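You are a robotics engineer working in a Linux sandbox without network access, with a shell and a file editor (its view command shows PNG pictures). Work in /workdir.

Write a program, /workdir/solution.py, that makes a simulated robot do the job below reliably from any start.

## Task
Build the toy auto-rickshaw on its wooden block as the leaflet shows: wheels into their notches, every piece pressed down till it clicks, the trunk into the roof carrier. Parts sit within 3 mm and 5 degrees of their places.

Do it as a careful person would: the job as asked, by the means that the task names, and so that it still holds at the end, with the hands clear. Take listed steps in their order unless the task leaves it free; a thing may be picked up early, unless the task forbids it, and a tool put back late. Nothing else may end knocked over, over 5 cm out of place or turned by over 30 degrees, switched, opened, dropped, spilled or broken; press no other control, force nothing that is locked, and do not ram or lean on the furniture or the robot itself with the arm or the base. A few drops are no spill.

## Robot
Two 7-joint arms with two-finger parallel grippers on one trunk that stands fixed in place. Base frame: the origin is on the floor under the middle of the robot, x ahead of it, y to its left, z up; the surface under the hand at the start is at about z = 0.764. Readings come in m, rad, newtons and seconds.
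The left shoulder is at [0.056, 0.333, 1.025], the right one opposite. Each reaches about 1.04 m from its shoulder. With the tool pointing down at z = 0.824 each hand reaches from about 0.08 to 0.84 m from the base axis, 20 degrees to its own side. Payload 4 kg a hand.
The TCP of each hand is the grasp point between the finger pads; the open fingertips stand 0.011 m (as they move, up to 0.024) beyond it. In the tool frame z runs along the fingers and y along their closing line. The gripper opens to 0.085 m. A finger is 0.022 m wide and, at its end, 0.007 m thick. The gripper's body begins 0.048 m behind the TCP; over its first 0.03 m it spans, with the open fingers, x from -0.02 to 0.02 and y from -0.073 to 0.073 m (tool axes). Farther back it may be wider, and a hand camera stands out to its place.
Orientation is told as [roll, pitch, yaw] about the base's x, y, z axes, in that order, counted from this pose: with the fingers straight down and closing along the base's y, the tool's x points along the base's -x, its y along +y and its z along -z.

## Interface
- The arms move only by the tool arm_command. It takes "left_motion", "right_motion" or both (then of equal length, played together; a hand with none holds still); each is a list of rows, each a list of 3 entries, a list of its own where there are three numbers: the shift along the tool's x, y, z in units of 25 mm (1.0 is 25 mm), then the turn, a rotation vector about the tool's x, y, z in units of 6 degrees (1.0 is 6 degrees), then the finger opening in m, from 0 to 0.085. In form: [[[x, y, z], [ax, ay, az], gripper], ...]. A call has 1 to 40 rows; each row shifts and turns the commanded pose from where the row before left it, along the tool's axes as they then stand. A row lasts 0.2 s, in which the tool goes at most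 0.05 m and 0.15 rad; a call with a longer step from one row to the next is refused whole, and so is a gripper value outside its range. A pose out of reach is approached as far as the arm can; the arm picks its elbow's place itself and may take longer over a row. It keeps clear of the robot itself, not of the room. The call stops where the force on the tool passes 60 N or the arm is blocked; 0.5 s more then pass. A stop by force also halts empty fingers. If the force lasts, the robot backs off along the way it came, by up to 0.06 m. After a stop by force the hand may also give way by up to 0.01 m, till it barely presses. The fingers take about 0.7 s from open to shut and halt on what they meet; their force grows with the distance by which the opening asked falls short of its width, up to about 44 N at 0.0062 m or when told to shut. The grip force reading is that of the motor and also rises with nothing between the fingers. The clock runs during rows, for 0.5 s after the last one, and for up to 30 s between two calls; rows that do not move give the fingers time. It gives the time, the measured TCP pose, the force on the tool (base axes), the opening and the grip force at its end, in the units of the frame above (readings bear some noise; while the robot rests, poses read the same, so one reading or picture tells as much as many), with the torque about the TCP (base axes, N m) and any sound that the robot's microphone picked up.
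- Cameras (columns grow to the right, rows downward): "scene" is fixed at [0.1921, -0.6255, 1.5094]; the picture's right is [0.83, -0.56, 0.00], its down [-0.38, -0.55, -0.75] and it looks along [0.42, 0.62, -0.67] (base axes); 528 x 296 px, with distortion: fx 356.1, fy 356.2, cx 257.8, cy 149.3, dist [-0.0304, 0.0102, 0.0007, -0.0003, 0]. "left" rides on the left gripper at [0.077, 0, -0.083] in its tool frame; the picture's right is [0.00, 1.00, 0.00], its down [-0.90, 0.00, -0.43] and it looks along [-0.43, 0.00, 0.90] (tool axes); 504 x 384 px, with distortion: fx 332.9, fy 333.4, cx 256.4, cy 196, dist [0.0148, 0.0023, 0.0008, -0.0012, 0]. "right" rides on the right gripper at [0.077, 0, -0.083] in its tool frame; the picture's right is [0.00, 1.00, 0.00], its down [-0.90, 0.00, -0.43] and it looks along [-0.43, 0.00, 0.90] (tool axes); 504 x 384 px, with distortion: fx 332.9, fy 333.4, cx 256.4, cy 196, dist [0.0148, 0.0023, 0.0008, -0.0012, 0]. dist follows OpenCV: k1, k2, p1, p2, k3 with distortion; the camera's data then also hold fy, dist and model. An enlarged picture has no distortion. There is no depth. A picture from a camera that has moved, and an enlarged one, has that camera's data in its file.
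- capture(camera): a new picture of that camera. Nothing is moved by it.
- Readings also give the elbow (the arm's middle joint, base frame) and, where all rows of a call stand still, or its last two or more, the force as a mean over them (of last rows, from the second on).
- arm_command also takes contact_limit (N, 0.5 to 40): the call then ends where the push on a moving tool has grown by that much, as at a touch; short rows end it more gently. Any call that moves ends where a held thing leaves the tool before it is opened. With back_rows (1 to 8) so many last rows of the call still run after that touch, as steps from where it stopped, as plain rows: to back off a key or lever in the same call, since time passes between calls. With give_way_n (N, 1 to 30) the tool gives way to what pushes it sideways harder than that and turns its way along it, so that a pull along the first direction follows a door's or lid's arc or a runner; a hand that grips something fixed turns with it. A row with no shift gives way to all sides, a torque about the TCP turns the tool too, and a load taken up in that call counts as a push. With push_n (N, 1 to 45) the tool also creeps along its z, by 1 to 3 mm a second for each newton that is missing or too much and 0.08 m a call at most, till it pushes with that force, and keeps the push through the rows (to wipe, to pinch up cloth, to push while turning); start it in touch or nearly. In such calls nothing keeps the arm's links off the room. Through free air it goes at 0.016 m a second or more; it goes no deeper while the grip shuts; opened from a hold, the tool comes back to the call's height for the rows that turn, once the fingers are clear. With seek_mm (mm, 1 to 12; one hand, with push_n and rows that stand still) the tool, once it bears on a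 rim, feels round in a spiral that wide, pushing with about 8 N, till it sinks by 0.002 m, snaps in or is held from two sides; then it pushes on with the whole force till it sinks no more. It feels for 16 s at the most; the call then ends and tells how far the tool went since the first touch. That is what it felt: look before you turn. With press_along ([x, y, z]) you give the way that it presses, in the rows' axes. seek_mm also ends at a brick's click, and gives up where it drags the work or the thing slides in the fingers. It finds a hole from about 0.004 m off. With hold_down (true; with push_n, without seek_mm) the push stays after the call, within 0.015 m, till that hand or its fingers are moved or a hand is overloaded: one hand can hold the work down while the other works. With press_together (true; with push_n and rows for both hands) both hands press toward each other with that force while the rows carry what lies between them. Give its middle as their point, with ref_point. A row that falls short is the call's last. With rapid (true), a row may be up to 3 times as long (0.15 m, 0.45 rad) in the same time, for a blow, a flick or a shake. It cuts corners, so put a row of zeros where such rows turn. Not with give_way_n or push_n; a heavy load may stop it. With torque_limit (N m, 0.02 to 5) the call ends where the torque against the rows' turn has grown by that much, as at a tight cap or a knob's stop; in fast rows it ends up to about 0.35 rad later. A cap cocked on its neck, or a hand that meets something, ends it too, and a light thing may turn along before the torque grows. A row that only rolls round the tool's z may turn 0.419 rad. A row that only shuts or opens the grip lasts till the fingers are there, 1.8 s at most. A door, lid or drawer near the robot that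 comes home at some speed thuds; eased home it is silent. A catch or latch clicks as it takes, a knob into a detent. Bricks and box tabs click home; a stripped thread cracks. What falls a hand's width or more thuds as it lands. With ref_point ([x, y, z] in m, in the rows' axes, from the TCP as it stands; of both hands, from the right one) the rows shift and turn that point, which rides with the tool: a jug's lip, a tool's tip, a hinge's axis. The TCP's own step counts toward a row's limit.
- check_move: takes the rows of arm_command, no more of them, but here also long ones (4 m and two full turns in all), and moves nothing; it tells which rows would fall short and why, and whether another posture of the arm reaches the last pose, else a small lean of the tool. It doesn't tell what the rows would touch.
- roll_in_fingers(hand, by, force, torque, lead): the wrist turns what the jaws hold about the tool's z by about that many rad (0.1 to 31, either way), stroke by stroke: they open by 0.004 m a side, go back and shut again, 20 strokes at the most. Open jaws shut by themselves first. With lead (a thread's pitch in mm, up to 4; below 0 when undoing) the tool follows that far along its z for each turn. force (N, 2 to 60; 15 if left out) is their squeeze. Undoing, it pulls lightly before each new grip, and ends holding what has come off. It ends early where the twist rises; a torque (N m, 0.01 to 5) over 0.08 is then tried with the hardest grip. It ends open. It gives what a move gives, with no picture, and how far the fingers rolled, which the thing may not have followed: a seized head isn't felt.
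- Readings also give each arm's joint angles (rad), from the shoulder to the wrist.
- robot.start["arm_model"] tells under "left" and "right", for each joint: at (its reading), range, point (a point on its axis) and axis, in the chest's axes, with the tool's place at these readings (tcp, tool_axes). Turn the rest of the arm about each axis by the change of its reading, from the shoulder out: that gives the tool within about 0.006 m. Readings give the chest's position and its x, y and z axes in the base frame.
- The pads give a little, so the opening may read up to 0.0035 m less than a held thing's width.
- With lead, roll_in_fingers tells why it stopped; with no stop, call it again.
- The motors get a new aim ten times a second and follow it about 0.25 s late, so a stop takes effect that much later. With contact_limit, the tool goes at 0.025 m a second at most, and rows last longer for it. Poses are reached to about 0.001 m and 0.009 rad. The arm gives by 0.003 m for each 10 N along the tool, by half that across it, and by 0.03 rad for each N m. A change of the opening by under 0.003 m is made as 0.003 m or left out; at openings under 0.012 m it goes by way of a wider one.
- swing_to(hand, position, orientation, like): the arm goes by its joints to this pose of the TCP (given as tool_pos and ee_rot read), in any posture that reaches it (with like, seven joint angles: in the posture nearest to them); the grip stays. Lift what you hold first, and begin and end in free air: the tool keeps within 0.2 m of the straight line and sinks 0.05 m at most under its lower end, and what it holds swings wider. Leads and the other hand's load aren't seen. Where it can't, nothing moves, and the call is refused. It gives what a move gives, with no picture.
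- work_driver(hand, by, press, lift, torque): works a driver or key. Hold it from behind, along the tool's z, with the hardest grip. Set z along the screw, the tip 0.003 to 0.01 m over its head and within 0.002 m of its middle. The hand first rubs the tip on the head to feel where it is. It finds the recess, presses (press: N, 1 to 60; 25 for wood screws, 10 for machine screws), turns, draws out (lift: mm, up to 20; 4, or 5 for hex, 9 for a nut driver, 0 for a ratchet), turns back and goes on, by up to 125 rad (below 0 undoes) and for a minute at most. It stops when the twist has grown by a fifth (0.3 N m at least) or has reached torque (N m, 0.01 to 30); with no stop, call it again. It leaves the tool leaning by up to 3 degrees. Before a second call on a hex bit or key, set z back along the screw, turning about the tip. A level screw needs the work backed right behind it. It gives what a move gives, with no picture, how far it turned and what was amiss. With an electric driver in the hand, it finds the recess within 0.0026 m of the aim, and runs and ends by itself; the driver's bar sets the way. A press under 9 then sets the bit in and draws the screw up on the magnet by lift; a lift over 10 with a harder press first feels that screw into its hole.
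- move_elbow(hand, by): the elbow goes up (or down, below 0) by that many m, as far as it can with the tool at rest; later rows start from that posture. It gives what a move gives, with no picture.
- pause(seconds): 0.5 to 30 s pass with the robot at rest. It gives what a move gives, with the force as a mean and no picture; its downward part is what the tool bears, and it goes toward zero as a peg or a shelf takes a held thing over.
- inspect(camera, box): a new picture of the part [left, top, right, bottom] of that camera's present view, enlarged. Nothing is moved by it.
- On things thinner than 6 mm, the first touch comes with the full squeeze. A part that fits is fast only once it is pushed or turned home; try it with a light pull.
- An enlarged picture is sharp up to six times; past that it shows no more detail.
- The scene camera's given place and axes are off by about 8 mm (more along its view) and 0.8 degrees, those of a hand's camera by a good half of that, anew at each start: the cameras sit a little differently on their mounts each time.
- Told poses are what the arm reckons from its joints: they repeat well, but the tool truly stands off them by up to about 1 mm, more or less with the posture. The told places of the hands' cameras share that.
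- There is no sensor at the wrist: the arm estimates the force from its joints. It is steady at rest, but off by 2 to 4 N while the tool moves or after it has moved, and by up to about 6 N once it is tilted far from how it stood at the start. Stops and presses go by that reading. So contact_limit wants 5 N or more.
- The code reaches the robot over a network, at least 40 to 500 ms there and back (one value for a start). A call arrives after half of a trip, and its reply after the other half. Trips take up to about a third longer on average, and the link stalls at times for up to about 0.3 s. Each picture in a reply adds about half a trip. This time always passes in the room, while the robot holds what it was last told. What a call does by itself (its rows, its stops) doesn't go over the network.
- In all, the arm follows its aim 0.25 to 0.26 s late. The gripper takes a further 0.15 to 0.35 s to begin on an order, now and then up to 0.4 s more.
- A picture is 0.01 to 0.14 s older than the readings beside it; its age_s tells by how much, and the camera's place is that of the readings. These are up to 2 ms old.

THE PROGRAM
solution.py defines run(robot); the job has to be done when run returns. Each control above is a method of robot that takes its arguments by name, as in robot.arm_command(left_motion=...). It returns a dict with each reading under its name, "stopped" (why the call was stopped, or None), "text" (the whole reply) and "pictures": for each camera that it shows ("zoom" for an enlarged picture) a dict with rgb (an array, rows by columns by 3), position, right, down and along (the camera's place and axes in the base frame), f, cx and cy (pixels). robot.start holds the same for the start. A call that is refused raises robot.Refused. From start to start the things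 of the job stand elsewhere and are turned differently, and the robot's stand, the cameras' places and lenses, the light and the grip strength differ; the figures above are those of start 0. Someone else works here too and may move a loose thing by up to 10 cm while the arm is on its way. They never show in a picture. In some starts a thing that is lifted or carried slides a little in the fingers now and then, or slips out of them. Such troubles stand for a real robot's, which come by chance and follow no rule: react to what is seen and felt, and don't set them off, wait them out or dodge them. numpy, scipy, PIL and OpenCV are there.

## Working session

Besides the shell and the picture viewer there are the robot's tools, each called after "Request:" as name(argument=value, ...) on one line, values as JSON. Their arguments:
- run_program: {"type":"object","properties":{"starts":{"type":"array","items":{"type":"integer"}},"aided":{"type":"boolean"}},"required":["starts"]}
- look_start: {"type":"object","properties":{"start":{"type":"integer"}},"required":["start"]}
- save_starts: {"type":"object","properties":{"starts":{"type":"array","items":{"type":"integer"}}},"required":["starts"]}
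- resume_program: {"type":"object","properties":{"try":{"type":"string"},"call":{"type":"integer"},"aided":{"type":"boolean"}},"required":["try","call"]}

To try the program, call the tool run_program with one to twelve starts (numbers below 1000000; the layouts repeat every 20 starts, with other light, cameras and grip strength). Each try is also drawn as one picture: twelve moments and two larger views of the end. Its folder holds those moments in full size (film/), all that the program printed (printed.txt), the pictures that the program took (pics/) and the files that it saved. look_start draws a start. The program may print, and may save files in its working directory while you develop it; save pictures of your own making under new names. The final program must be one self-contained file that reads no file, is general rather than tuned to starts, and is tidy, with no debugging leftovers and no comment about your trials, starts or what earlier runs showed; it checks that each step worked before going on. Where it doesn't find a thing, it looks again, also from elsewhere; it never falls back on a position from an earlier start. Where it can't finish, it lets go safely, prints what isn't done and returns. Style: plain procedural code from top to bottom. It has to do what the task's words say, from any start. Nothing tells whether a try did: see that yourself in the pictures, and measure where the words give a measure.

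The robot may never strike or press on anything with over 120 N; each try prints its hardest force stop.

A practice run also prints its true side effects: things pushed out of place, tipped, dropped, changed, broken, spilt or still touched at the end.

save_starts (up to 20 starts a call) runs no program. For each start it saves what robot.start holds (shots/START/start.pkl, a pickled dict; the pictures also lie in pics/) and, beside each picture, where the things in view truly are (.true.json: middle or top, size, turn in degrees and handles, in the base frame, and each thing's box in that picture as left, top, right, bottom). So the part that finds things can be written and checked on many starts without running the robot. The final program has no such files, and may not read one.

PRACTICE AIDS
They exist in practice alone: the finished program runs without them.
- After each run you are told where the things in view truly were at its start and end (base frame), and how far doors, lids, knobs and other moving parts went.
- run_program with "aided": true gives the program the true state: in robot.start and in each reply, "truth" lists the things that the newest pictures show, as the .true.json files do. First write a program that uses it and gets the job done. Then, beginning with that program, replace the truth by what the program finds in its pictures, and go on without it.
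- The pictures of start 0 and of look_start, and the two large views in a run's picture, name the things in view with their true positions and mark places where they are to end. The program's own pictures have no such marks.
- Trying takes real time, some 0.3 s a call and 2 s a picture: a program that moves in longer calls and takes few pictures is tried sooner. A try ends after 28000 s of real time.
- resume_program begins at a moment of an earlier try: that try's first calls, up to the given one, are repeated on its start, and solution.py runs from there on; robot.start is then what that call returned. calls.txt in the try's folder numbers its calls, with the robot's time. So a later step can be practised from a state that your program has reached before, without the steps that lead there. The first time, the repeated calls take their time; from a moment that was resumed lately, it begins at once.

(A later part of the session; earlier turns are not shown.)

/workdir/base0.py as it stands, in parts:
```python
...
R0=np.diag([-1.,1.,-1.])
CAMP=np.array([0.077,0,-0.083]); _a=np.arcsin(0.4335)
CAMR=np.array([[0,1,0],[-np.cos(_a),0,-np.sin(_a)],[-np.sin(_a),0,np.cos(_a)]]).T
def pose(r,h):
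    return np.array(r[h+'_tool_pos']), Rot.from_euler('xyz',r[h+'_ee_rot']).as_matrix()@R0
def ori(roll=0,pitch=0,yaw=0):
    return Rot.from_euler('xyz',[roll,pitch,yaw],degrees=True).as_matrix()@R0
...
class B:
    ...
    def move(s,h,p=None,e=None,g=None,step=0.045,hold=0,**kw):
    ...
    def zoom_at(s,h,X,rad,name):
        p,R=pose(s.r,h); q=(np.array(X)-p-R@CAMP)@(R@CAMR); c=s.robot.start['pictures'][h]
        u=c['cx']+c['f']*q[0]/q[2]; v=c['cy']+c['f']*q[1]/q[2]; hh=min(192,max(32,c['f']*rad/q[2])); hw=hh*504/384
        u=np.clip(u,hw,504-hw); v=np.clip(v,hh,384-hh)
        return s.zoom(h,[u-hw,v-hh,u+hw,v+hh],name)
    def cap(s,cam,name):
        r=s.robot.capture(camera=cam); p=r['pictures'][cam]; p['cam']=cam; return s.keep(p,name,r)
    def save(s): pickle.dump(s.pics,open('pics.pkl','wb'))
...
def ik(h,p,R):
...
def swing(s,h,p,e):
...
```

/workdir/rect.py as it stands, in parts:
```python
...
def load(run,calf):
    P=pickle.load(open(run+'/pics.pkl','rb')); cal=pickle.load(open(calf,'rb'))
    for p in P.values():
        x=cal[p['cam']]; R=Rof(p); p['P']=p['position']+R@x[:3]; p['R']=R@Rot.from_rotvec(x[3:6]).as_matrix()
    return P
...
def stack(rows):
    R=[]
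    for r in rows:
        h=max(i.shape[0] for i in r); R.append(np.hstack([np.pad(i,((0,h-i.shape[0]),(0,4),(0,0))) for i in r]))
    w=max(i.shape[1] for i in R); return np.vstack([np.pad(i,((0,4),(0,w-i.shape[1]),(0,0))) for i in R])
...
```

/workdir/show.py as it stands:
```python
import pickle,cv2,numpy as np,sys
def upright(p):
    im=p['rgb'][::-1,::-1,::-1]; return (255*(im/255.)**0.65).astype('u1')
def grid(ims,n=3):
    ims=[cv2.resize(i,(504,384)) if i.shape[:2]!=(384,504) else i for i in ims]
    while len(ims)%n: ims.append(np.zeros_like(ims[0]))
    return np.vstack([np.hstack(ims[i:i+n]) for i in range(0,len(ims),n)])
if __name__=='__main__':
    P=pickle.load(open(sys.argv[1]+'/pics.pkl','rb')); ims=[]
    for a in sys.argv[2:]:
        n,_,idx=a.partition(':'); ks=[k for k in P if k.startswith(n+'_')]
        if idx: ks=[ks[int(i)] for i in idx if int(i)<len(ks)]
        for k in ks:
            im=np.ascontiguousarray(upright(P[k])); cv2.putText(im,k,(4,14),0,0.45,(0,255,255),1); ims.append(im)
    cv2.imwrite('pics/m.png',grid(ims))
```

View /workdir/pics/m.png

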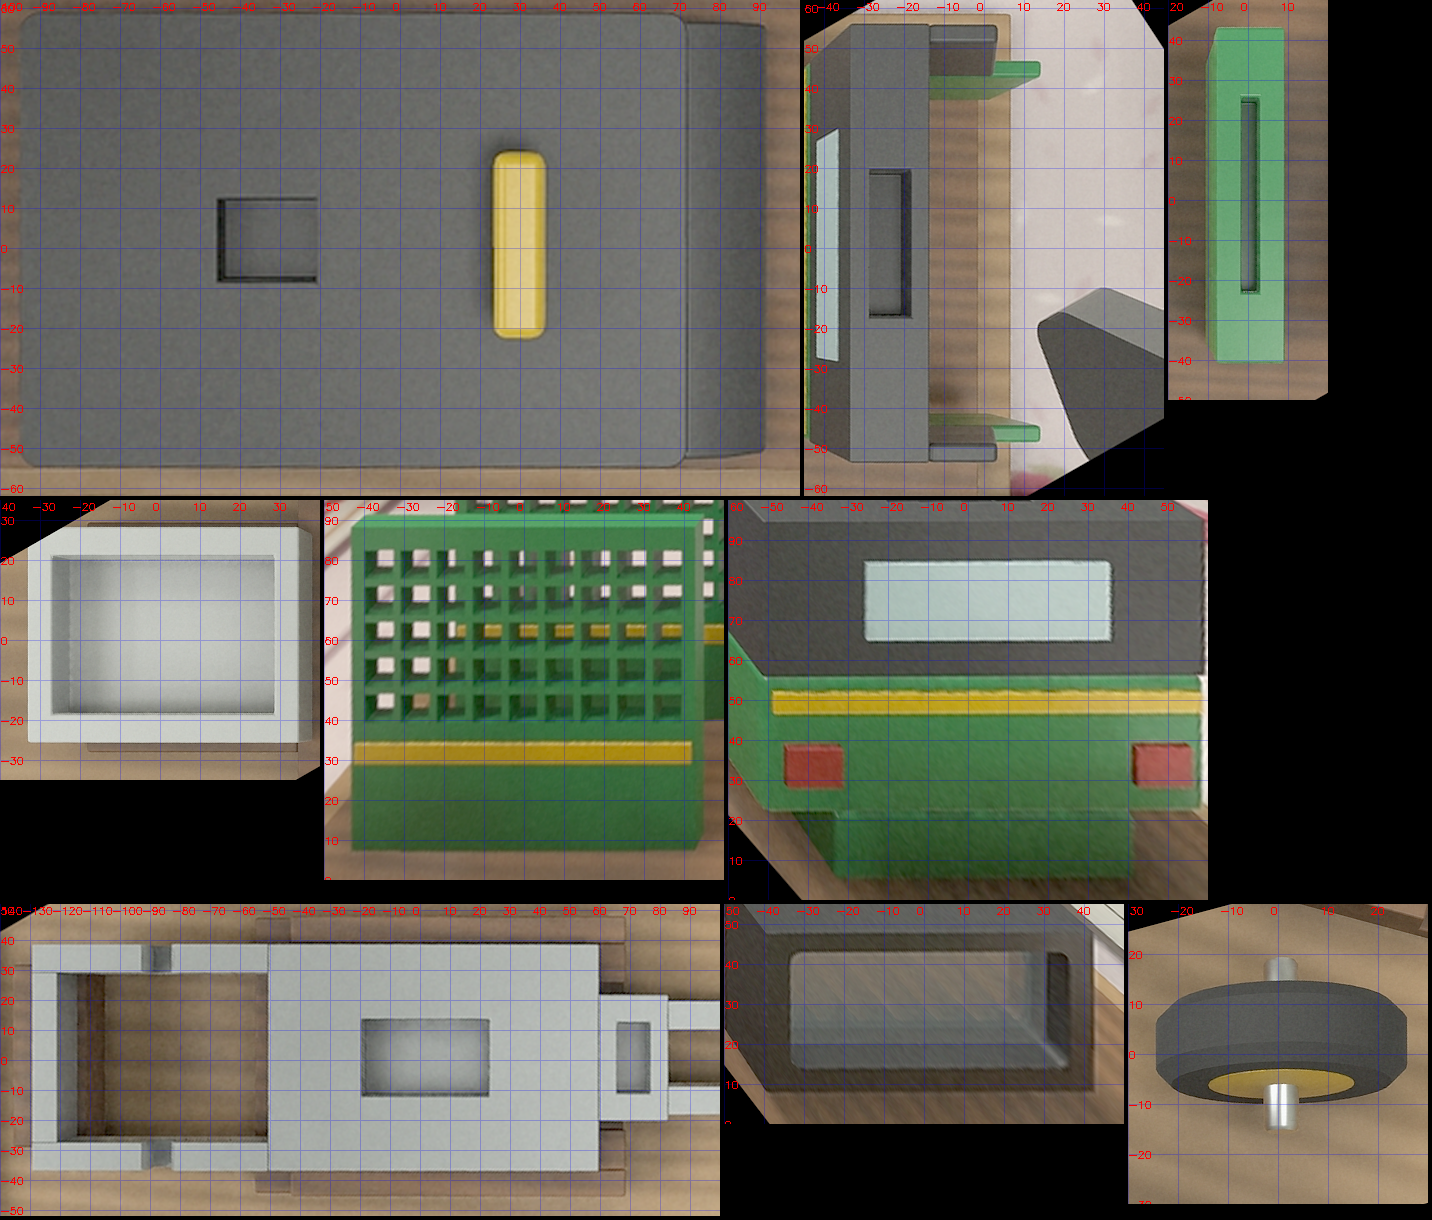

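```bash
cd /workdir; cat >> base0.py <<'E'
def eul(R): return Rot.from_matrix(R@R0).as_euler('xyz',degrees=True)
def cam_pose(h,X,d,dist,row=150):
    d=np.array(d,float); d/=np.linalg.norm(d); v=np.array([0,(row-196)/333,1]); v=CAMR@(v/np.linalg.norm(v))
    A=Rot.align_vectors([d],[v])[0].as_matrix(); best=None
    for a in np.radians(np.arange(0,360,10)):
        R=Rot.from_rotvec(d*a).as_matrix()@A; p=np.array(X)-d*dist-R@CAMP
        if ik(h,p,R) is None: continue
        c=R[2,2]+0.2*np.abs(ik(h,p,R)[6])/3
        if best is None or c<best[0]: best=(c,p,R)
    return best[1],eul(best[2])
def extra(r): return [l for l in r['text'].split('\n') if not l.startswith(('left','right','chest','clock'))]
E
cat base0.py > solution.py; cat >> solution.py <<'E'
def run(robot):
    b=B(robot); b.verbose=False
    G={'left':[('floor',(0.54,0.308,0.826),180,0.03,.1),('lamp',(0.655,0.239,0.810),90,0.04,.03),('bar',(0.655,0.295,0.839),180,0.03,.05),('dseat',(0.655,0.35,0.809),90,0.05,.03),('pseat',(0.655,0.448,0.839),180,0.03,.055),('door',(0.72,0.41,0.864),90,0.022,.07),('mud',(0.735,0.235,0.818),90,0.055,.05)],
       'right':[('carrier',(0.715,-0.075,0.803),-90,0.07,.045),('screen',(0.715,-0.175,0.824),-180,0.022,.05),('shell',(0.715,-0.2855,0.871),-180,0.035,.08),('canopy',(0.54,-0.252,0.818),-180,0.03,.11)]}
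    for h,o,sg in [('left','right',1),('right','left',-1)]:
        S=np.array([0.45,0.0,1.02])
        b.swing(h,[0.40,0.45*sg,1.1],(0,0,90*sg))
        p,e=cam_pose(o,S-[0,0.03*sg,0],(0.15,0.5*sg,-0.85),0.30); b.swing(o,p,e)
        def showpose(a): return eul(ori(-90*sg,0,0)@Rot.from_euler('z',a*sg,degrees=True).as_matrix())
        if h=='left':
            for a in (-90,-180):
                b.swing(h,S,showpose(a))
                for g in (0.085,0.04,0.008):
                    b.move(h,g=g,hold=6); b.zoom_at(o,S+[0,0.045,0],0.1,f'grip_{a}_{g}'); b.cap(h,f'own_{a}_{g}')
            b.swing(h,[0.45,0.3*sg,1.02],(0,0,90*sg))
        for n,p,yaw,g,rad in G[h]:
            p=np.array(p); up=np.array([0,0,0.14])
            b.swing(h,p+up,(0,0,yaw)); b.move(h,p+[0,0,0.04],g=g,hold=3); b.move(h,p,step=0.01,hold=1)
            r=b.move(h,g=0.0); print(n,'grip',r[h+'_gripper_width'],r[h+'_grip_force'],r[h+'_wrist_force'],extra(r))
            b.cap(h,f'own{n}_0')
            r=b.move(h,p+[0,0,0.015],step=0.005); print('  lift',r[h+'_gripper_width'],r[h+'_wrist_force'],extra(r))
            b.move(h,p+up,hold=2); b.cap(h,f'own{n}_1')
            c=np.array(S)-[0,0.035*sg,0]
            for a in (-90,-140,-190):
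                if b.swing(h,S,showpose(a)): robot.pause(seconds=0.5); b.zoom_at(o,c,rad,f'{n}_{a}')
            b.cap(h,f'own{n}_2')
            b.swing(h,p+up,(0,0,yaw)); b.move(h,p+[0,0,0.011],hold=1)
            r=b.move(h,p,step=0.003,contact_limit=8); print('  back',np.round((pose(r,h)[0]-p)*1000,1),r[h+'_wrist_force'],r['stopped'],extra(r))
            b.move(h,g=g); b.move(h,p+up)
    b.save()
E
```

```text
(no output)
```

Request:
run_program(starts=[13])

```text
start 13: the program crashed; ended at 194 s after 97 calls; force stops 3, the hardest at 83 N; side effects: rk bench is still touched; picture: runs/008_start13/film.png
truly, at the start (base frame, m): rear axle middle [0.735, 0.121, 0.797], turned -90.0 degrees; front wheel middle [0.679, 0.034, 0.797], turned -75.0 degrees; toy trunk middle [0.604, -0.375, 0.782], turned -173.0 degrees; toy floor middle [0.54, 0.33, 0.798], turned -90.0 degrees; front mudguard middle [0.735, 0.22, 0.794], turned -90.0 degrees; toy headlamp middle [0.655, 0.239, 0.789], turned -90.0 degrees; passenger seat middle [0.655, 0.432, 0.804], turned -90.0 degrees; driver seat middle [0.655, 0.35, 0.788], turned -90.0 degrees; toy handlebar middle [0.655, 0.295, 0.806], turned -90.0 degrees; front cowl middle [0.715, -0.225, 0.801], turned -90.0 degrees; toy windscreen middle [0.715, -0.175, 0.796], turned -90.0 degrees; rear shell middle [0.715, -0.309, 0.821], turned -90.0 degrees; grille door middle [0.76, 0.41, 0.817], turned -90.0 degrees; grille door middle [0.72, 0.41, 0.817], turned -90.0 degrees; toy canopy middle [0.54, -0.223, 0.792], turned -90.0 degrees; roof carrier middle [0.715, -0.075, 0.783], turned -90.0 degrees
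truly, at the end (base frame, m): rear axle middle [0.748, 0.154, 0.797], turned -91.0 degrees; front wheel middle [0.696, 0.048, 0.797], turned -76.0 degrees; toy trunk middle [0.604, -0.373, 0.777], turned -172.0 degrees; toy floor middle [0.555, 0.365, 0.798], turned -90.0 degrees; front mudguard middle [0.749, 0.253, 0.794], turned -90.0 degrees; toy headlamp middle [0.669, 0.274, 0.789], turned -93.0 degrees; passenger seat middle [0.671, 0.466, 0.804], turned -91.0 degrees; driver seat middle [0.67, 0.384, 0.788], turned -91.0 degrees; toy handlebar middle [0.65, 0.276, 0.801], turned -91.0 degrees; front cowl middle [0.725, -0.191, 0.801], turned -91.0 degrees; toy windscreen middle [0.725, -0.147, 0.797], turned -91.0 degrees; rear shell middle [0.724, -0.289, 0.814], turned -91.0 degrees; grille door middle [0.798, 0.443, 0.814], turned -91.0 degrees; grille door middle [0.747, 0.479, 0.795], turned -91.0 degrees; toy canopy middle [0.55, -0.188, 0.792], turned -91.0 degrees; roof carrier middle [0.726, -0.042, 0.783], turned -91.0 degrees
ar along as the tool got ['stops so far: 1, the hardest at 60 N', "stopped in row 3 (left hand): the force on the tool changed by as much as was asked; the commanded pose now lies on the row's line, as far along as the tool got"]
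left [0.6471 0.281  0.869 ] [ 90. -10. 180.] err [ 0.  -0.5  2. ] [ 0.5  -0.09  0.  ] None t 184.9 F [-0.9, 1.5, 9.9] w 0.0296 0.1
left [0.655 0.295 0.979] [ 90. -10. 180.] err [ 0.   1.6 -1.5] [-1.25  0.2   0.02] None t 186.4 F [0.3, 0.3, 1.1] w 0.0296 0.1
refused left [0.655 0.35  0.949] (0, 0, 90) it found no way there; nothing moved
left [0.655 0.35  0.849] [ 90. -10. 180.] err [  1.2 -11.   18.5] [ 2.76 -0.87  0.31] None t 188.6 F [-7.7, -14.7, 38.9] w 0.0488 0.0
left [0.655 0.35  0.809] [ 90. -10. 180.] err [ 9.8  1.6 54.6] [ 5.04 -1.1   0.98] stopped in row 3 (left hand): the force on the tool passed its limit at 69 N (the readings are from after the stop); the commanded pose is now the measured one t 189.8 F [-0.7, 1.8, 4.2] w 0.0496 0.0
left [0.6648 0.3516 0.8636] [ 90. -10. 180.] err [1.2 2.4 6.8] [ 1.18 -0.77  0.64] None t 191.1 F [-6.1, 1.5, 14.1] w 0.0 38.0
dseat grip 0.0 38.0 [-6.1, 1.5, 14.1] ['stops so far: 2, the hardest at 69 N']
left [0.655 0.35  0.824] [ 90. -10. 180.] err [13.3  6.4 28.5] [10.8  -5.44  0.05] stopped in row 10 (left hand): the force on the tool passed its limit at 83 N (the readings are from after the stop); the commanded pose is now the measured one t 194.0 F [-0.5, 1.5, 1.4] w 0.01 0.1
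  lift 0.01 [-0.5, 1.5, 1.4] ['stops so far: 3, the hardest at 83 N', 'stopped in row 10 (left hand): the force on the tool passed its limit at 83 N (the readings are from after the stop); the commanded pose is now the measured one']
Traceback (most recent call last):
  File "solution.py", line 119, in run
    b.move(h,p+up,hold=2); b.cap(h,f'own{n}_1')
    ~~~~~~^^^^^^^^^^^^^^^
  File "solution.py", line 28, in move
    s.r=s.robot.arm_command(**{h+'_motion':rows[:40]},**kw); rows=rows[40:]
        ~~~~~~~~~~~~~~~~~~~^^^^^^^^^^^^^^^^^^^^^^^^^^^^^^^^
Refused: row 1 steps farther than a row can; nothing moved
```

```bash
cat /workdir/runs/008_start13/printed.txt | cut -c1-300
```

```text
solution.py:109: UserWarning: Gimbal lock detected. Setting third angle to zero since it is not possible to uniquely determine all angles.
  b.swing(h,S,showpose(a))
floor grip 0.0081 50.6 [0.2, 1.0, 0.5] []
  lift 0.0081 [0.2, 0.6, -1.2] []
solution.py:122: UserWarning: Gimbal lock detected. Setting third angle to zero since it is not possible to uniquely determine all angles.
  if b.swing(h,S,showpose(a)): robot.pause(seconds=0.5); b.zoom_at(o,c,rad,f'{n}_{a}')
refused left [0.45 0.   1.02] [-90.  90.   0.] it found no way there; nothing moved
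  back [0.  0.  0.2] [-1.0, 1.3, -0.6] None []
lamp grip 0.0215 50.7 [-0.3, 0.7, 0.5] []
  lift 0.0215 [-0.3, 1.0, -0.2] []
  back [ 0.2  0.  -0.1] [-0.7, 2.4, 1.0] None []
bar grip 0.0107 50.5 [-0.9, 1.9, -0.3] []
  lift 0.0107 [-0.3, 1.3, -1.2] []
refused left [0.655 0.295 0.979] (0, 0, 180) it found no way there; nothing moved
left [0.655 0.295 0.85 ] [ 90. -10. 180.] err [ -8.2 -15.6  18.2] [ 1.69 -0.88  0.32] stopped in row 10 (left hand): the force on the tool passed its limit at 60 N (the readings are from after the stop); the commanded pose is now the measured one t 182.4 F [-0.7, 0.5, 3.2] w 0.0107 50.7
left [0.655 0.295 0.839] [ 90. -10. 180.] err [ -7.9 -14.   30. ] [ 1.17 -0.2   0.  ] stopped in row 3 (left hand): the force on the tool changed by as much as was asked; the commanded pose now lies on the row's line, as far along as the tool got t 183.6 F [-0.7, 0.9, 5.7] w 0.0107 50.9
  back [ -7.9 -14.   30. ] [-0.7, 0.9, 5.7] stopped in row 3 (left hand): the force on the tool changed by as much as was asked; the commanded pose now lies on the row's line, as far along as the tool got ['stops so far: 1, the hardest at 60 N', "stopped in row 3 (left hand): the force on the tool c
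left [0.6471 0.281  0.869 ] [ 90. -10. 180.] err [ 0.  -0.5  2. ] [ 0.5  -0.09  0.  ] None t 184.9 F [-0.9, 1.5, 9.9] w 0.0296 0.1
left [0.655 0.295 0.979] [ 90. -10. 180.] err [ 0.   1.6 -1.5] [-1.25  0.2   0.02] None t 186.4 F [0.3, 0.3, 1.1] w 0.0296 0.1
refused left [0.655 0.35  0.949] (0, 0, 90) it found no way there; nothing moved
left [0.655 0.35  0.849] [ 90. -10. 180.] err [  1.2 -11.   18.5] [ 2.76 -0.87  0.31] None t 188.6 F [-7.7, -14.7, 38.9] w 0.0488 0.0
left [0.655 0.35  0.809] [ 90. -10. 180.] err [ 9.8  1.6 54.6] [ 5.04 -1.1   0.98] stopped in row 3 (left hand): the force on the tool passed its limit at 69 N (the readings are from after the stop); the commanded pose is now the measured one t 189.8 F [-0.7, 1.8, 4.2] w 0.0496 0.0
left [0.6648 0.3516 0.8636] [ 90. -10. 180.] err [1.2 2.4 6.8] [ 1.18 -0.77  0.64] None t 191.1 F [-6.1, 1.5, 14.1] w 0.0 38.0
dseat grip 0.0 38.0 [-6.1, 1.5, 14.1] ['stops so far: 2, the hardest at 69 N']
left [0.655 0.35  0.824] [ 90. -10. 180.] err [13.3  6.4 28.5] [10.8  -5.44  0.05] stopped in row 10 (left hand): the force on the tool passed its limit at 83 N (the readings are from after the stop); the commanded pose is now the measured one t 194.0 F [-0.5, 1.5, 1.4] w 0.01 0.1
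  lift 0.01 [-0.5, 1.5, 1.4] ['stops so far: 3, the hardest at 83 N', 'stopped in row 10 (left hand): the force on the tool passed its limit at 83 N (the readings are from after the stop); the commanded pose is now the measured one']
Traceback (most recent call last):
  File "solution.py", line 119, in run
    b.move(h,p+up,hold=2); b.cap(h,f'own{n}_1')
    ~~~~~~^^^^^^^^^^^^^^^
  File "solution.py", line 28, in move
    s.r=s.robot.arm_command(**{h+'_motion':rows[:40]},**kw); rows=rows[40:]
        ~~~~~~~~~~~~~~~~~~~^^^^^^^^^^^^^^^^^^^^^^^^^^^^^^^^
Refused: row 1 steps farther than a row can; nothing moved
```

```bash
cd /workdir
cat > base1.py <<'E'
import numpy as np, cv2, pickle, json, warnings
warnings.simplefilter('ignore')
from scipy.spatial.transform import Rotation as Rot
R0=np.diag([-1.,1.,-1.])
CAMP=np.array([0.077,0,-0.083]); _a=np.arcsin(0.4335)
CAMR=np.array([[0,1,0],[-np.cos(_a),0,-np.sin(_a)],[-np.sin(_a),0,np.cos(_a)]]).T
SH={'left':np.array([0.06,0.33,1.0247]),'right':np.array([0.06,-0.33,1.0247])}
SG={'left':np.array([-1,1,1,1,1,1,1.]),'right':np.array([1,1,-1,1,-1,1,-1.])}
LIM=np.array([3.054,2.199,3.054,2.53,3.054,2.042,3.054]); L1,L2,L3=0.4208,0.3143,0.3095
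def pose(r,h): return np.array(r[h+'_tool_pos']), Rot.from_euler('xyz',r[h+'_ee_rot']).as_matrix()@R0
def ori(roll=0,pitch=0,yaw=0): return Rot.from_euler('xyz',[roll,pitch,yaw],degrees=True).as_matrix()@R0
def rz(a):
    c,s,o=np.cos(a),np.sin(a),np.zeros_like(a); return np.stack([c,-s,o,s,c,o,o,o,o+1],-1).reshape(np.shape(a)+(3,3))
def ry(a):
    c,s,o=np.cos(a),np.sin(a),np.zeros_like(a); return np.stack([c,o,s,o,o+1,o,-s,o,c],-1).reshape(np.shape(a)+(3,3))
def fkR(h,Q):
    a=Q*SG[h]; return rz(a[...,0])@ry(a[...,1])@rz(a[...,2])@ry(a[...,3])@rz(a[...,4])@ry(a[...,5])@rz(a[...,6]+np.pi)
def ik(h,p,R,near=None):
    W=p-L3*R[:,2]-SH[h]; d=np.linalg.norm(W)
    if d>L1+L2-0.003: return None
    u=W/d; a=(L1**2-L2**2+d*d)/(2*d); rad=np.sqrt(L1**2-a*a)
    up=np.array([0,0,1.])-u*u[2]; up/=np.linalg.norm(up); sd=np.cross(u,up)
    sw=np.radians(np.arange(-70,71,5.))
    E=a*u+rad*(np.cos(sw)[:,None]*up+np.sin(sw)[:,None]*sd)
    a1=np.arctan2(E[:,1],E[:,0]); q2=np.arccos(E[:,2]/L1); M=rz(a1)@ry(q2)
    f=np.einsum('nji,nj->ni',M,W-E); a3=np.arctan2(f[:,1],f[:,0]); q4=np.arccos(f[:,2]/L2)
    M=M@rz(a3)@ry(q4); N=M.transpose(0,2,1)@R@np.diag([-1.,-1,1])
    q6=np.arccos(np.clip(N[:,2,2],-1,1)); a5=np.arctan2(N[:,1,2],N[:,0,2]); a7=np.arctan2(N[:,2,1],-N[:,2,0])
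    Q=np.stack([a1,q2,a3,q4,a5,q6,a7],1)*SG[h]
    mg=(LIM-np.abs(Q)).min(1); cost=sw**2+3*np.maximum(0,0.5-mg)**2*4+1e3*(mg<0.05)+0.2*np.maximum(0,0.4-q6)
    if near is not None: cost=cost+0.05*((Q-near)**2).sum(1)
    i=cost.argmin()
    return Q[i] if cost[i]<100 else None
def align(a,b):
    c=np.cross(a,b); s=np.linalg.norm(c); return c/max(s,1e-12)*np.arctan2(s,a@b)
def extra(r): return [l for l in r['text'].split('\n') if not l.startswith(('left_','right_','left joints','right joints','chest','clock'))]
class B:
    def __init__(s,robot):
        s.robot=robot; s.r=robot.start; s.g={'left':0.085,'right':0.085}; s.pics={}
        s.p={h:pose(s.r,h)[0] for h in s.g}; s.R={h:pose(s.r,h)[1] for h in s.g}; s.verbose=False
    def rows(s,h,p,R,step,spin=None):
        p0,Ra=s.p[h],s.R[h]; tilt=align(Ra[:,2],R[:,2]); M=(Rot.from_rotvec(tilt).as_matrix()@Ra).T@R; tw=np.arctan2(M[1,0],M[0,0])
        if spin is not None: tw+=2*np.pi*np.round((spin-tw)/(2*np.pi))
        n=max(1,int(np.ceil(max(np.linalg.norm(p-p0)/step,np.hypot(np.linalg.norm(tilt),tw)/0.14)))); rows=[]; Rp=Ra
        for i in range(1,n+1):
            Rn=Rot.from_rotvec(tilt*i/n).as_matrix()@Ra@rz(tw*i/n)
            rows.append([list(Rp.T@(p-p0)/n/0.025),list(np.degrees(Rot.from_matrix(Rp.T@Rn).as_rotvec())/6),s.g[h]]); Rp=Rn
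        return rows
    def move(s,h,p=None,R=None,g=None,step=0.045,hold=0,spin=None,strict=True,**kw):
        p=s.p[h] if p is None else np.array(p,float); R=s.R[h] if R is None else R
        if g is not None: s.g[h]=g
        rows=s.rows(h,p,R,step,spin)+[[[0,0,0],[0,0,0],s.g[h]]]*hold; t=s.r['clock']
        while rows:
            s.r=s.robot.arm_command(**{h+'_motion':rows[:40]},**kw); rows=rows[40:]
            if s.r['stopped']: break
        p2,R2=pose(s.r,h); s.p[h],s.R[h]=p,R
        er=np.degrees(Rot.from_matrix(R2@R.T).as_rotvec()); bad=s.r['stopped'] or np.linalg.norm(p2-p)>0.004 or np.linalg.norm(er)>2
        if s.verbose or (bad and strict): print(h,np.round(p,4),'err',np.round((p2-p)*1000,1),np.round(er,2),extra(s.r),'dt %.1f'%(s.r['clock']-t),'F',s.r[h+'_wrist_force'],'q',s.r[h+'_joint angles'])
        if bad:
            s.p[h],s.R[h]=p2,R2
            if strict: s.save(); raise SystemError('move failed')
        return s.r
    def travel(s,h,p,R,hold=0):
        p=np.array(p,float); q0=np.array(s.r[h+'_joint angles']); q=ik(h,p,R,q0)
        if q is None: print('no ik',p); return None
        Rs=fkR(h,q0+np.linspace(0,1,60)[:,None]*(q-q0)); spin=Rot.from_matrix(Rs[:-1].transpose(0,2,1)@Rs[1:]).as_rotvec()[:,2].sum()
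        c=s.robot.check_move(**{h+'_motion':s.rows(h,p,R,0.045,spin)[:40]})
        if 'short' in c['text'] or s.verbose: print('check',c)
        r=s.move(h,p,R,spin=spin,hold=hold)
        if s.verbose or np.abs(r[h+'_joint angles']-q).max()>0.6: print('   dq',np.round(r[h+'_joint angles']-q,2))
        return r
    def swing(s,h,p,R):
        q=ik(h,np.array(p),R)
        s.r=s.robot.swing_to(hand=h,position=[float(x) for x in p],orientation=[float(x) for x in Rot.from_matrix(R@R0).as_euler('xyz')],like=[float(x) for x in q])
        s.p[h],s.R[h]=np.array(p),R
    def keep(s,p,name):
        s.pics[name]=p; p['reading']={k:v for k,v in s.r.items() if k not in('pictures','text','arm_model')}; return p
    def zoom(s,cam,box,name):
        r=s.robot.inspect(camera=cam,box=[int(b) for b in box]); p=r['pictures']['zoom']; p['cam']=cam; p['box']=box; return s.keep(p,name)
    def zoom_at(s,h,X,rad,name):
        p,R=pose(s.r,h); q=(np.array(X)-p-R@CAMP)@(R@CAMR); c=s.robot.start['pictures'][h]
        u=c['cx']+c['f']*q[0]/q[2]; v=c['cy']+c['f']*q[1]/q[2]; hh=min(192,max(32,c['f']*rad/q[2])); hw=hh*504/384
        u=np.clip(u,hw,504-hw); v=np.clip(v,hh,384-hh)
        return s.zoom(h,[u-hw,v-hh,u+hw,v+hh],name)
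    def cap(s,cam,name):
        r=s.robot.capture(camera=cam); p=r['pictures'][cam]; p['cam']=cam; return s.keep(p,name)
    def save(s): pickle.dump(s.pics,open('pics.pkl','wb'))
def cam_pose(h,X,d,dist,row=150):
    d=np.array(d,float); d/=np.linalg.norm(d); v=np.array([0,(row-196)/333,1]); v=CAMR@(v/np.linalg.norm(v))
    A=Rot.from_rotvec(align(v,d)).as_matrix(); best=None
    for a in np.radians(np.arange(0,360,10)):
        R=Rot.from_rotvec(d*a).as_matrix()@A; p=np.array(X)-d*dist-R@CAMP; q=ik(h,p,R)
        if q is None: continue
        c=R[2,2]+0.2*np.abs(q[6])/3
        if best is None or c<best[0]: best=(c,p,R)
    return best[1:]
E
cat base1.py > solution.py; cat >> solution.py <<'E'
def run(robot):
    b=B(robot); b.verbose=True
    G={'left':[('floor',(0.54,0.308,0.826),180,0.03,.1),('lamp',(0.655,0.239,0.810),90,0.04,.03),('bar',(0.655,0.295,0.839),180,0.03,.05),('dseat',(0.655,0.35,0.809),90,0.05,.03),('pseat',(0.655,0.448,0.839),180,0.03,.055),('door',(0.72,0.41,0.864),90,0.022,.07),('mud',(0.735,0.235,0.818),90,0.055,.05)],
       'right':[('carrier',(0.715,-0.075,0.803),-90,0.07,.045),('screen',(0.715,-0.175,0.824),-180,0.022,.05),('shell',(0.715,-0.2855,0.871),-180,0.035,.08),('canopy',(0.54,-0.252,0.818),-180,0.03,.11)]}
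    for h,o,sg in [('left','right',1),('right','left',-1)]:
        S=np.array([0.45,0.0,1.02])
        b.travel(h,[0.40,0.45*sg,1.1],ori(0,0,120*sg))
        p,R=cam_pose(o,S-[0,0.03*sg,0],(0.15,0.5*sg,-0.85),0.30); b.travel(o,p,R)
        def showpose(a): return ori(-70*sg,0,0)@rz(np.radians(a*sg))
        if h=='left':
            for a in (-90,-180):
                b.travel(h,S,showpose(a))
                for g in (0.085,0.04,0.008):
                    b.move(h,g=g,hold=6); b.zoom_at(o,S+[0,0.045,0],0.1,f'grip_{a}_{g}')
            b.travel(h,[0.45,0.3*sg,1.02],ori(0,0,120*sg))
        for n,p,yaw,g,rad in G[h]:
            p=np.array(p); up=np.array([0,0,0.16])
            b.travel(h,p+up,ori(0,0,yaw)); b.move(h,p+[0,0,0.04],g=g,hold=3); b.move(h,p,step=0.01,hold=1); b.verbose=False
            r=b.move(h,g=0.0); print(n,'grip',r[h+'_gripper_width'],r[h+'_grip_force'],r[h+'_wrist_force'],extra(r))
            b.cap(h,f'own{n}_0')
            r=b.move(h,p+[0,0,0.015],step=0.005)
            b.move(h,p+up,hold=2); b.cap(h,f'own{n}_1')
            c=np.array(S)+showpose(0)[:,2]*0.035
            for a in (-90,-140,-190):
                if b.travel(h,S,showpose(a),hold=3): b.zoom_at(o,c,rad,f'{n}_{a}')
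            b.cap(h,f'own{n}_2')
            b.travel(h,p+up,ori(0,0,yaw)); b.move(h,p+[0,0,0.011],hold=1)
            r=b.move(h,p,step=0.003,contact_limit=8,strict=False); print('  back',np.round((pose(r,h)[0]-p)*1000,1),r[h+'_wrist_force'],extra(r),r['clock'])
            b.move(h,g=g); b.move(h,p+up)
    b.save()
E
```

```text
(no output)
```

Request:
run_program(starts=[13])

```text
start 13: the program crashed; ended at 205 s after 149 calls; force stops 0; side effects: rk grille2 is still touched; picture: runs/009_start13/film.png
truly, at the start (base frame, m): rear axle middle [0.735, 0.121, 0.797], turned -90.0 degrees; front wheel middle [0.679, 0.034, 0.797], turned -75.0 degrees; toy trunk middle [0.604, -0.375, 0.782], turned -173.0 degrees; toy floor middle [0.54, 0.33, 0.798], turned -90.0 degrees; front mudguard middle [0.735, 0.22, 0.794], turned -90.0 degrees; toy headlamp middle [0.655, 0.239, 0.789], turned -90.0 degrees; passenger seat middle [0.655, 0.432, 0.804], turned -90.0 degrees; driver seat middle [0.655, 0.35, 0.788], turned -90.0 degrees; toy handlebar middle [0.655, 0.295, 0.806], turned -90.0 degrees; front cowl middle [0.715, -0.225, 0.801], turned -90.0 degrees; toy windscreen middle [0.715, -0.175, 0.796], turned -90.0 degrees; rear shell middle [0.715, -0.309, 0.821], turned -90.0 degrees; grille door middle [0.76, 0.41, 0.817], turned -90.0 degrees; grille door middle [0.72, 0.41, 0.817], turned -90.0 degrees; toy canopy middle [0.54, -0.223, 0.792], turned -90.0 degrees; roof carrier middle [0.715, -0.075, 0.783], turned -90.0 degrees
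truly, at the end (base frame, m): rear axle middle [0.735, 0.121, 0.797], turned -90.0 degrees; front wheel middle [0.68, 0.029, 0.797], turned -75.0 degrees; toy trunk middle [0.604, -0.375, 0.782], turned -173.0 degrees; toy floor middle [0.54, 0.33, 0.798], turned -90.0 degrees; front mudguard middle [0.735, 0.22, 0.794], turned -90.0 degrees; toy headlamp middle [0.655, 0.239, 0.789], turned -90.0 degrees; passenger seat middle [0.656, 0.431, 0.804], turned -90.0 degrees; driver seat middle [0.656, 0.35, 0.788], turned -90.0 degrees; toy handlebar middle [0.656, 0.294, 0.806], turned -90.0 degrees; front cowl middle [0.715, -0.225, 0.801], turned -90.0 degrees; toy windscreen middle [0.715, -0.175, 0.796], turned -90.0 degrees; rear shell middle [0.715, -0.309, 0.821], turned -90.0 degrees; grille door middle [0.76, 0.41, 0.817], turned -90.0 degrees; grille door middle [0.722, 0.41, 0.817], turned -90.0 degrees; toy canopy middle [0.54, -0.223, 0.792], turned -90.0 degrees; roof carrier middle [0.715, -0.075, 0.783], turned -90.0 degrees
2  0.   -0.03  0.    0.03]
check {'stopped': None, 'text': 'every row is in reach', 'every row is in reach': '', 'pictures': {}}
left [0.54  0.308 0.986] err [-0.7  0.6  1.2] [ 0.11  0.11 -0.03] [] dt 3.2 F [0.1, 1.8, -0.6] q [0.278, 0.463, 0.361, 1.471, -0.166, 1.239, 0.105]
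   dq [ 0.12  0.    0.19  0.01 -0.09  0.01  0.08]
left [0.54  0.308 0.866] err [-0.6  0.2  0.9] [ 0.11  0.11 -0.03] [] dt 1.8 F [1.0, -0.1, -0.4] q [0.246, 0.604, 0.312, 1.663, -0.222, 0.913, 0.152]
left [0.54  0.308 0.826] err [-0.8 -0.1  1.1] [ 0.11  0.11 -0.09] [] dt 1.8 F [-1.2, 0.3, -0.5] q [0.244, 0.667, 0.311, 1.703, -0.26, 0.813, 0.185]
floor grip 0.0081 50.9 [-1.5, 0.3, -0.4] []
  back [ 0.  -0.3  1. ] [0.1, 1.8, 0.7] [] 68.8
lamp grip 0.0215 50.6 [-0.9, 2.6, -1.0] []
   dq [-0.59  0.34 -0.98 -0.02  0.53 -0.62 -0.36]
   dq [-0.41  0.22 -0.65 -0.02  0.3  -0.41 -0.18]
   dq [-0.44  0.15 -0.65 -0.02  0.23 -0.37 -0.12]
  back [ 0.  -0.1  1.9] [0.1, 2.5, 0.0] [] 101.4
bar grip 0.0107 50.5 [-0.3, 0.8, -0.8] []
   dq [-0.74  0.43 -1.25 -0.03  0.75 -0.79 -0.54]
   dq [-0.45  0.28 -0.74 -0.02  0.4  -0.48 -0.26]
  back [ 0.7 -0.9  1.8] [-1.5, 0.7, 0.3] [] 133.7
dseat grip 0.034 51.1 [-0.4, 0.9, -0.5] []
   dq [-0.64  0.47 -1.14 -0.03  0.86 -0.75 -0.65]
   dq [-0.49  0.34 -0.84 -0.02  0.5  -0.56 -0.34]
   dq [-0.4   0.21 -0.64 -0.02  0.29 -0.4  -0.18]
  back [ 0.5 -0.8  1.9] [-4.1, 0.6, 1.2] [] 167.0
pseat grip 0.0107 50.8 [-0.7, 1.6, -0.4] []
   dq [-0.65  0.49 -1.17 -0.02  0.94 -0.77 -0.73]
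   dq [-0.5   0.37 -0.87 -0.02  0.57 -0.59 -0.4 ]
   dq [-0.42  0.24 -0.69 -0.02  0.33 -0.44 -0.21]
  back [ 1.8 -1.4  2.2] [-0.2, 0.1, -0.4] [] 198.4
no ik [0.72  0.41  1.024]
left [0.72  0.41  0.864] err [ 4.6 -1.3 21. ] [ 0.11 -1.38 -0.2 ] [] dt 1.9 F [-2.6, 0.4, 20.9] q [-0.195, 1.012, -0.234, 0.752, 0.201, 1.368, 0.037]
Traceback (most recent call last):
  File "solution.py", line 114, in run
    b.travel(h,p+up,ori(0,0,yaw)); b.move(h,p+[0,0,0.04],g=g,hold=3); b.move(h,p,step=0.01,hold=1); b.verbose=False
                                                                      ~~~~~~^^^^^^^^^^^^^^^^^^^^^^
  File "solution.py", line 61, in move
    if strict: s.save(); raise SystemError('move failed')
                         ^^^^^^^^^^^^^^^^^^^^^^^^^^^^^^^^
SystemError: move failed
```

```bash
cat /workdir/runs/009_start13/printed.txt | cut -c1-260 | head -40
```

```text
check {'stopped': None, 'text': 'every row is in reach', 'every row is in reach': '', 'pictures': {}}
left [0.4  0.45 1.1 ] err [0.1 0.5 1.9] [-0.1  -0.06 -0.31] [] dt 6.7 F [-0.7, 0.6, -0.2] q [-0.101, 0.11, 0.279, 1.566, -0.031, 1.471, 1.435]
   dq [-0.18 -0.02 -0.21  0.    0.03  0.   -0.02]
check {'stopped': None, 'text': 'every row is in reach', 'every row is in reach': '', 'pictures': {}}
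right [ 0.4174 -0.0875  1.2121] err [-0.4  0.4  0.3] [-0.22 -0.02 -0.23] [] dt 7.6 F [0.4, 0.2, -2.0] q [0.731, 0.11, 0.248, 1.248, -0.134, 1.543, -2.08]
   dq [ 0.21 -0.    0.25  0.01 -0.03  0.01  0.03]
check {'stopped': None, 'text': 'every row is in reach', 'every row is in reach': '', 'pictures': {}}
left [0.45 0.   1.02] err [-0.9  0.4  1.6] [-0.13  0.23  0.17] [] dt 2.9 F [-0.5, 1.6, 1.2] q [0.028, 0.538, -0.094, 2.009, -1.428, 1.185, 2.496]
   dq [-0.07 -0.   -0.09  0.    0.02 -0.04 -0.01]
left [0.45 0.   1.02] err [-0.6  0.7  1.6] [-0.13  0.21  0.22] [] dt 2.1 F [-0.6, 1.6, 1.4] q [0.026, 0.538, -0.094, 2.012, -1.431, 1.183, 2.499]
left [0.45 0.   1.02] err [-0.6  0.8  1.6] [-0.13  0.21  0.22] [] dt 2.8 F [-0.5, 1.6, 1.4] q [0.026, 0.538, -0.094, 2.012, -1.431, 1.183, 2.499]
left [0.45 0.   1.02] err [-0.6  0.8  1.6] [-0.07  0.2   0.33] [] dt 2.6 F [-0.5, 1.6, 1.4] q [0.026, 0.538, -0.094, 2.012, -1.431, 1.183, 2.499]
check {'stopped': None, 'text': 'every row is in reach', 'every row is in reach': '', 'pictures': {}}
left [0.45 0.   1.02] err [-0.2 -0.1  1.5] [-0.13  0.29  0.21] [] dt 3.3 F [-0.3, 2.4, 0.4] q [0.061, 0.538, -0.051, 2.009, -1.44, 1.206, 0.929]
   dq [-0.04 -0.   -0.05  0.    0.01 -0.02 -0.01]
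left [0.45 0.   1.02] err [0.  0.2 1.7] [-0.02  0.17  0.09] [] dt 3.0 F [-0.6, 2.2, 0.9] q [0.061, 0.536, -0.049, 2.007, -1.436, 1.206, 0.927]
left [0.45 0.   1.02] err [0.  0.3 1.7] [-0.02  0.17  0.09] [] dt 2.8 F [-0.7, 2.2, 0.9] q [0.061, 0.536, -0.049, 2.007, -1.436, 1.206, 0.927]
left [0.45 0.   1.02] err [0.  0.3 1.7] [-0.02  0.17  0.09] [] dt 2.7 F [-0.7, 2.2, 0.9] q [0.061, 0.536, -0.049, 2.007, -1.436, 1.206, 0.927]
check {'stopped': None, 'text': 'every row is in reach', 'every row is in reach': '', 'pictures': {}}
left [0.45 0.3  1.02] err [-0.2  0.4  0.2] [0.   0.   0.03] [] dt 4.0 F [-0.7, 0.6, -0.3] q [0.171, 0.225, 0.124, 1.688, -0.028, 1.23, 1.005]
   dq [ 0.09 -0.    0.12  0.   -0.03  0.    0.03]
check {'stopped': None, 'text': 'every row is in reach', 'every row is in reach': '', 'pictures': {}}
left [0.54  0.308 0.986] err [-0.7  0.6  1.2] [ 0.11  0.11 -0.03] [] dt 3.2 F [0.1, 1.8, -0.6] q [0.278, 0.463, 0.361, 1.471, -0.166, 1.239, 0.105]
   dq [ 0.12  0.    0.19  0.01 -0.09  0.01  0.08]
left [0.54  0.308 0.866] err [-0.6  0.2  0.9] [ 0.11  0.11 -0.03] [] dt 1.8 F [1.0, -0.1, -0.4] q [0.246, 0.604, 0.312, 1.663, -0.222, 0.913, 0.152]
left [0.54  0.308 0.826] err [-0.8 -0.1  1.1] [ 0.11  0.11 -0.09] [] dt 1.8 F [-1.2, 0.3, -0.5] q [0.244, 0.667, 0.311, 1.703, -0.26, 0.813, 0.185]
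floor grip 0.0081 50.9 [-1.5, 0.3, -0.4] []
  back [ 0.  -0.3  1. ] [0.1, 1.8, 0.7] [] 68.8
lamp grip 0.0215 50.6 [-0.9, 2.6, -1.0] []
   dq [-0.59  0.34 -0.98 -0.02  0.53 -0.62 -0.36]
   dq [-0.41  0.22 -0.65 -0.02  0.3  -0.41 -0.18]
   dq [-0.44  0.15 -0.65 -0.02  0.23 -0.37 -0.12]
  back [ 0.  -0.1  1.9] [0.1, 2.5, 0.0] [] 101.4
bar grip 0.0107 50.5 [-0.3, 0.8, -0.8] []
   dq [-0.74  0.43 -1.25 -0.03  0.75 -0.79 -0.54]
   dq [-0.45  0.28 -0.74 -0.02  0.4  -0.48 -0.26]
  back [ 0.7 -0.9  1.8] [-1.5, 0.7, 0.3] [] 133.7
dseat grip 0.034 51.1 [-0.4, 0.9, -0.5] []
   dq [-0.64  0.47 -1.14 -0.03  0.86 -0.75 -0.65]
   dq [-0.49  0.34 -0.84 -0.02  0.5  -0.56 -0.34]
```

```bash
cd /workdir; python3 - <<'E'
import pickle,cv2,numpy as np
from show import *
P=pickle.load(open('runs/009_start13/pics.pkl','rb'))
def M(ks,f):
    ims=[]
    for k in ks:
        im=np.ascontiguousarray(upright(P[k])); cv2.putText(im,k,(4,14),0,0.45,(0,255,255),1); ims.append(im)
    cv2.imwrite(f,grid(ims))
M(['grip_-90_0.085','grip_-90_0.008','grip_-180_0.04','floor_-90','lamp_-90','lamp_-190','bar_-140','dseat_-140','pseat_-140'],'pics/m1.png')
M(['ownfloor_1','ownlamp_1','ownbar_1','owndseat_1','ownpseat_1','ownlamp_0'],'pics/m2.png')
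E
```

```text
(no output)
```

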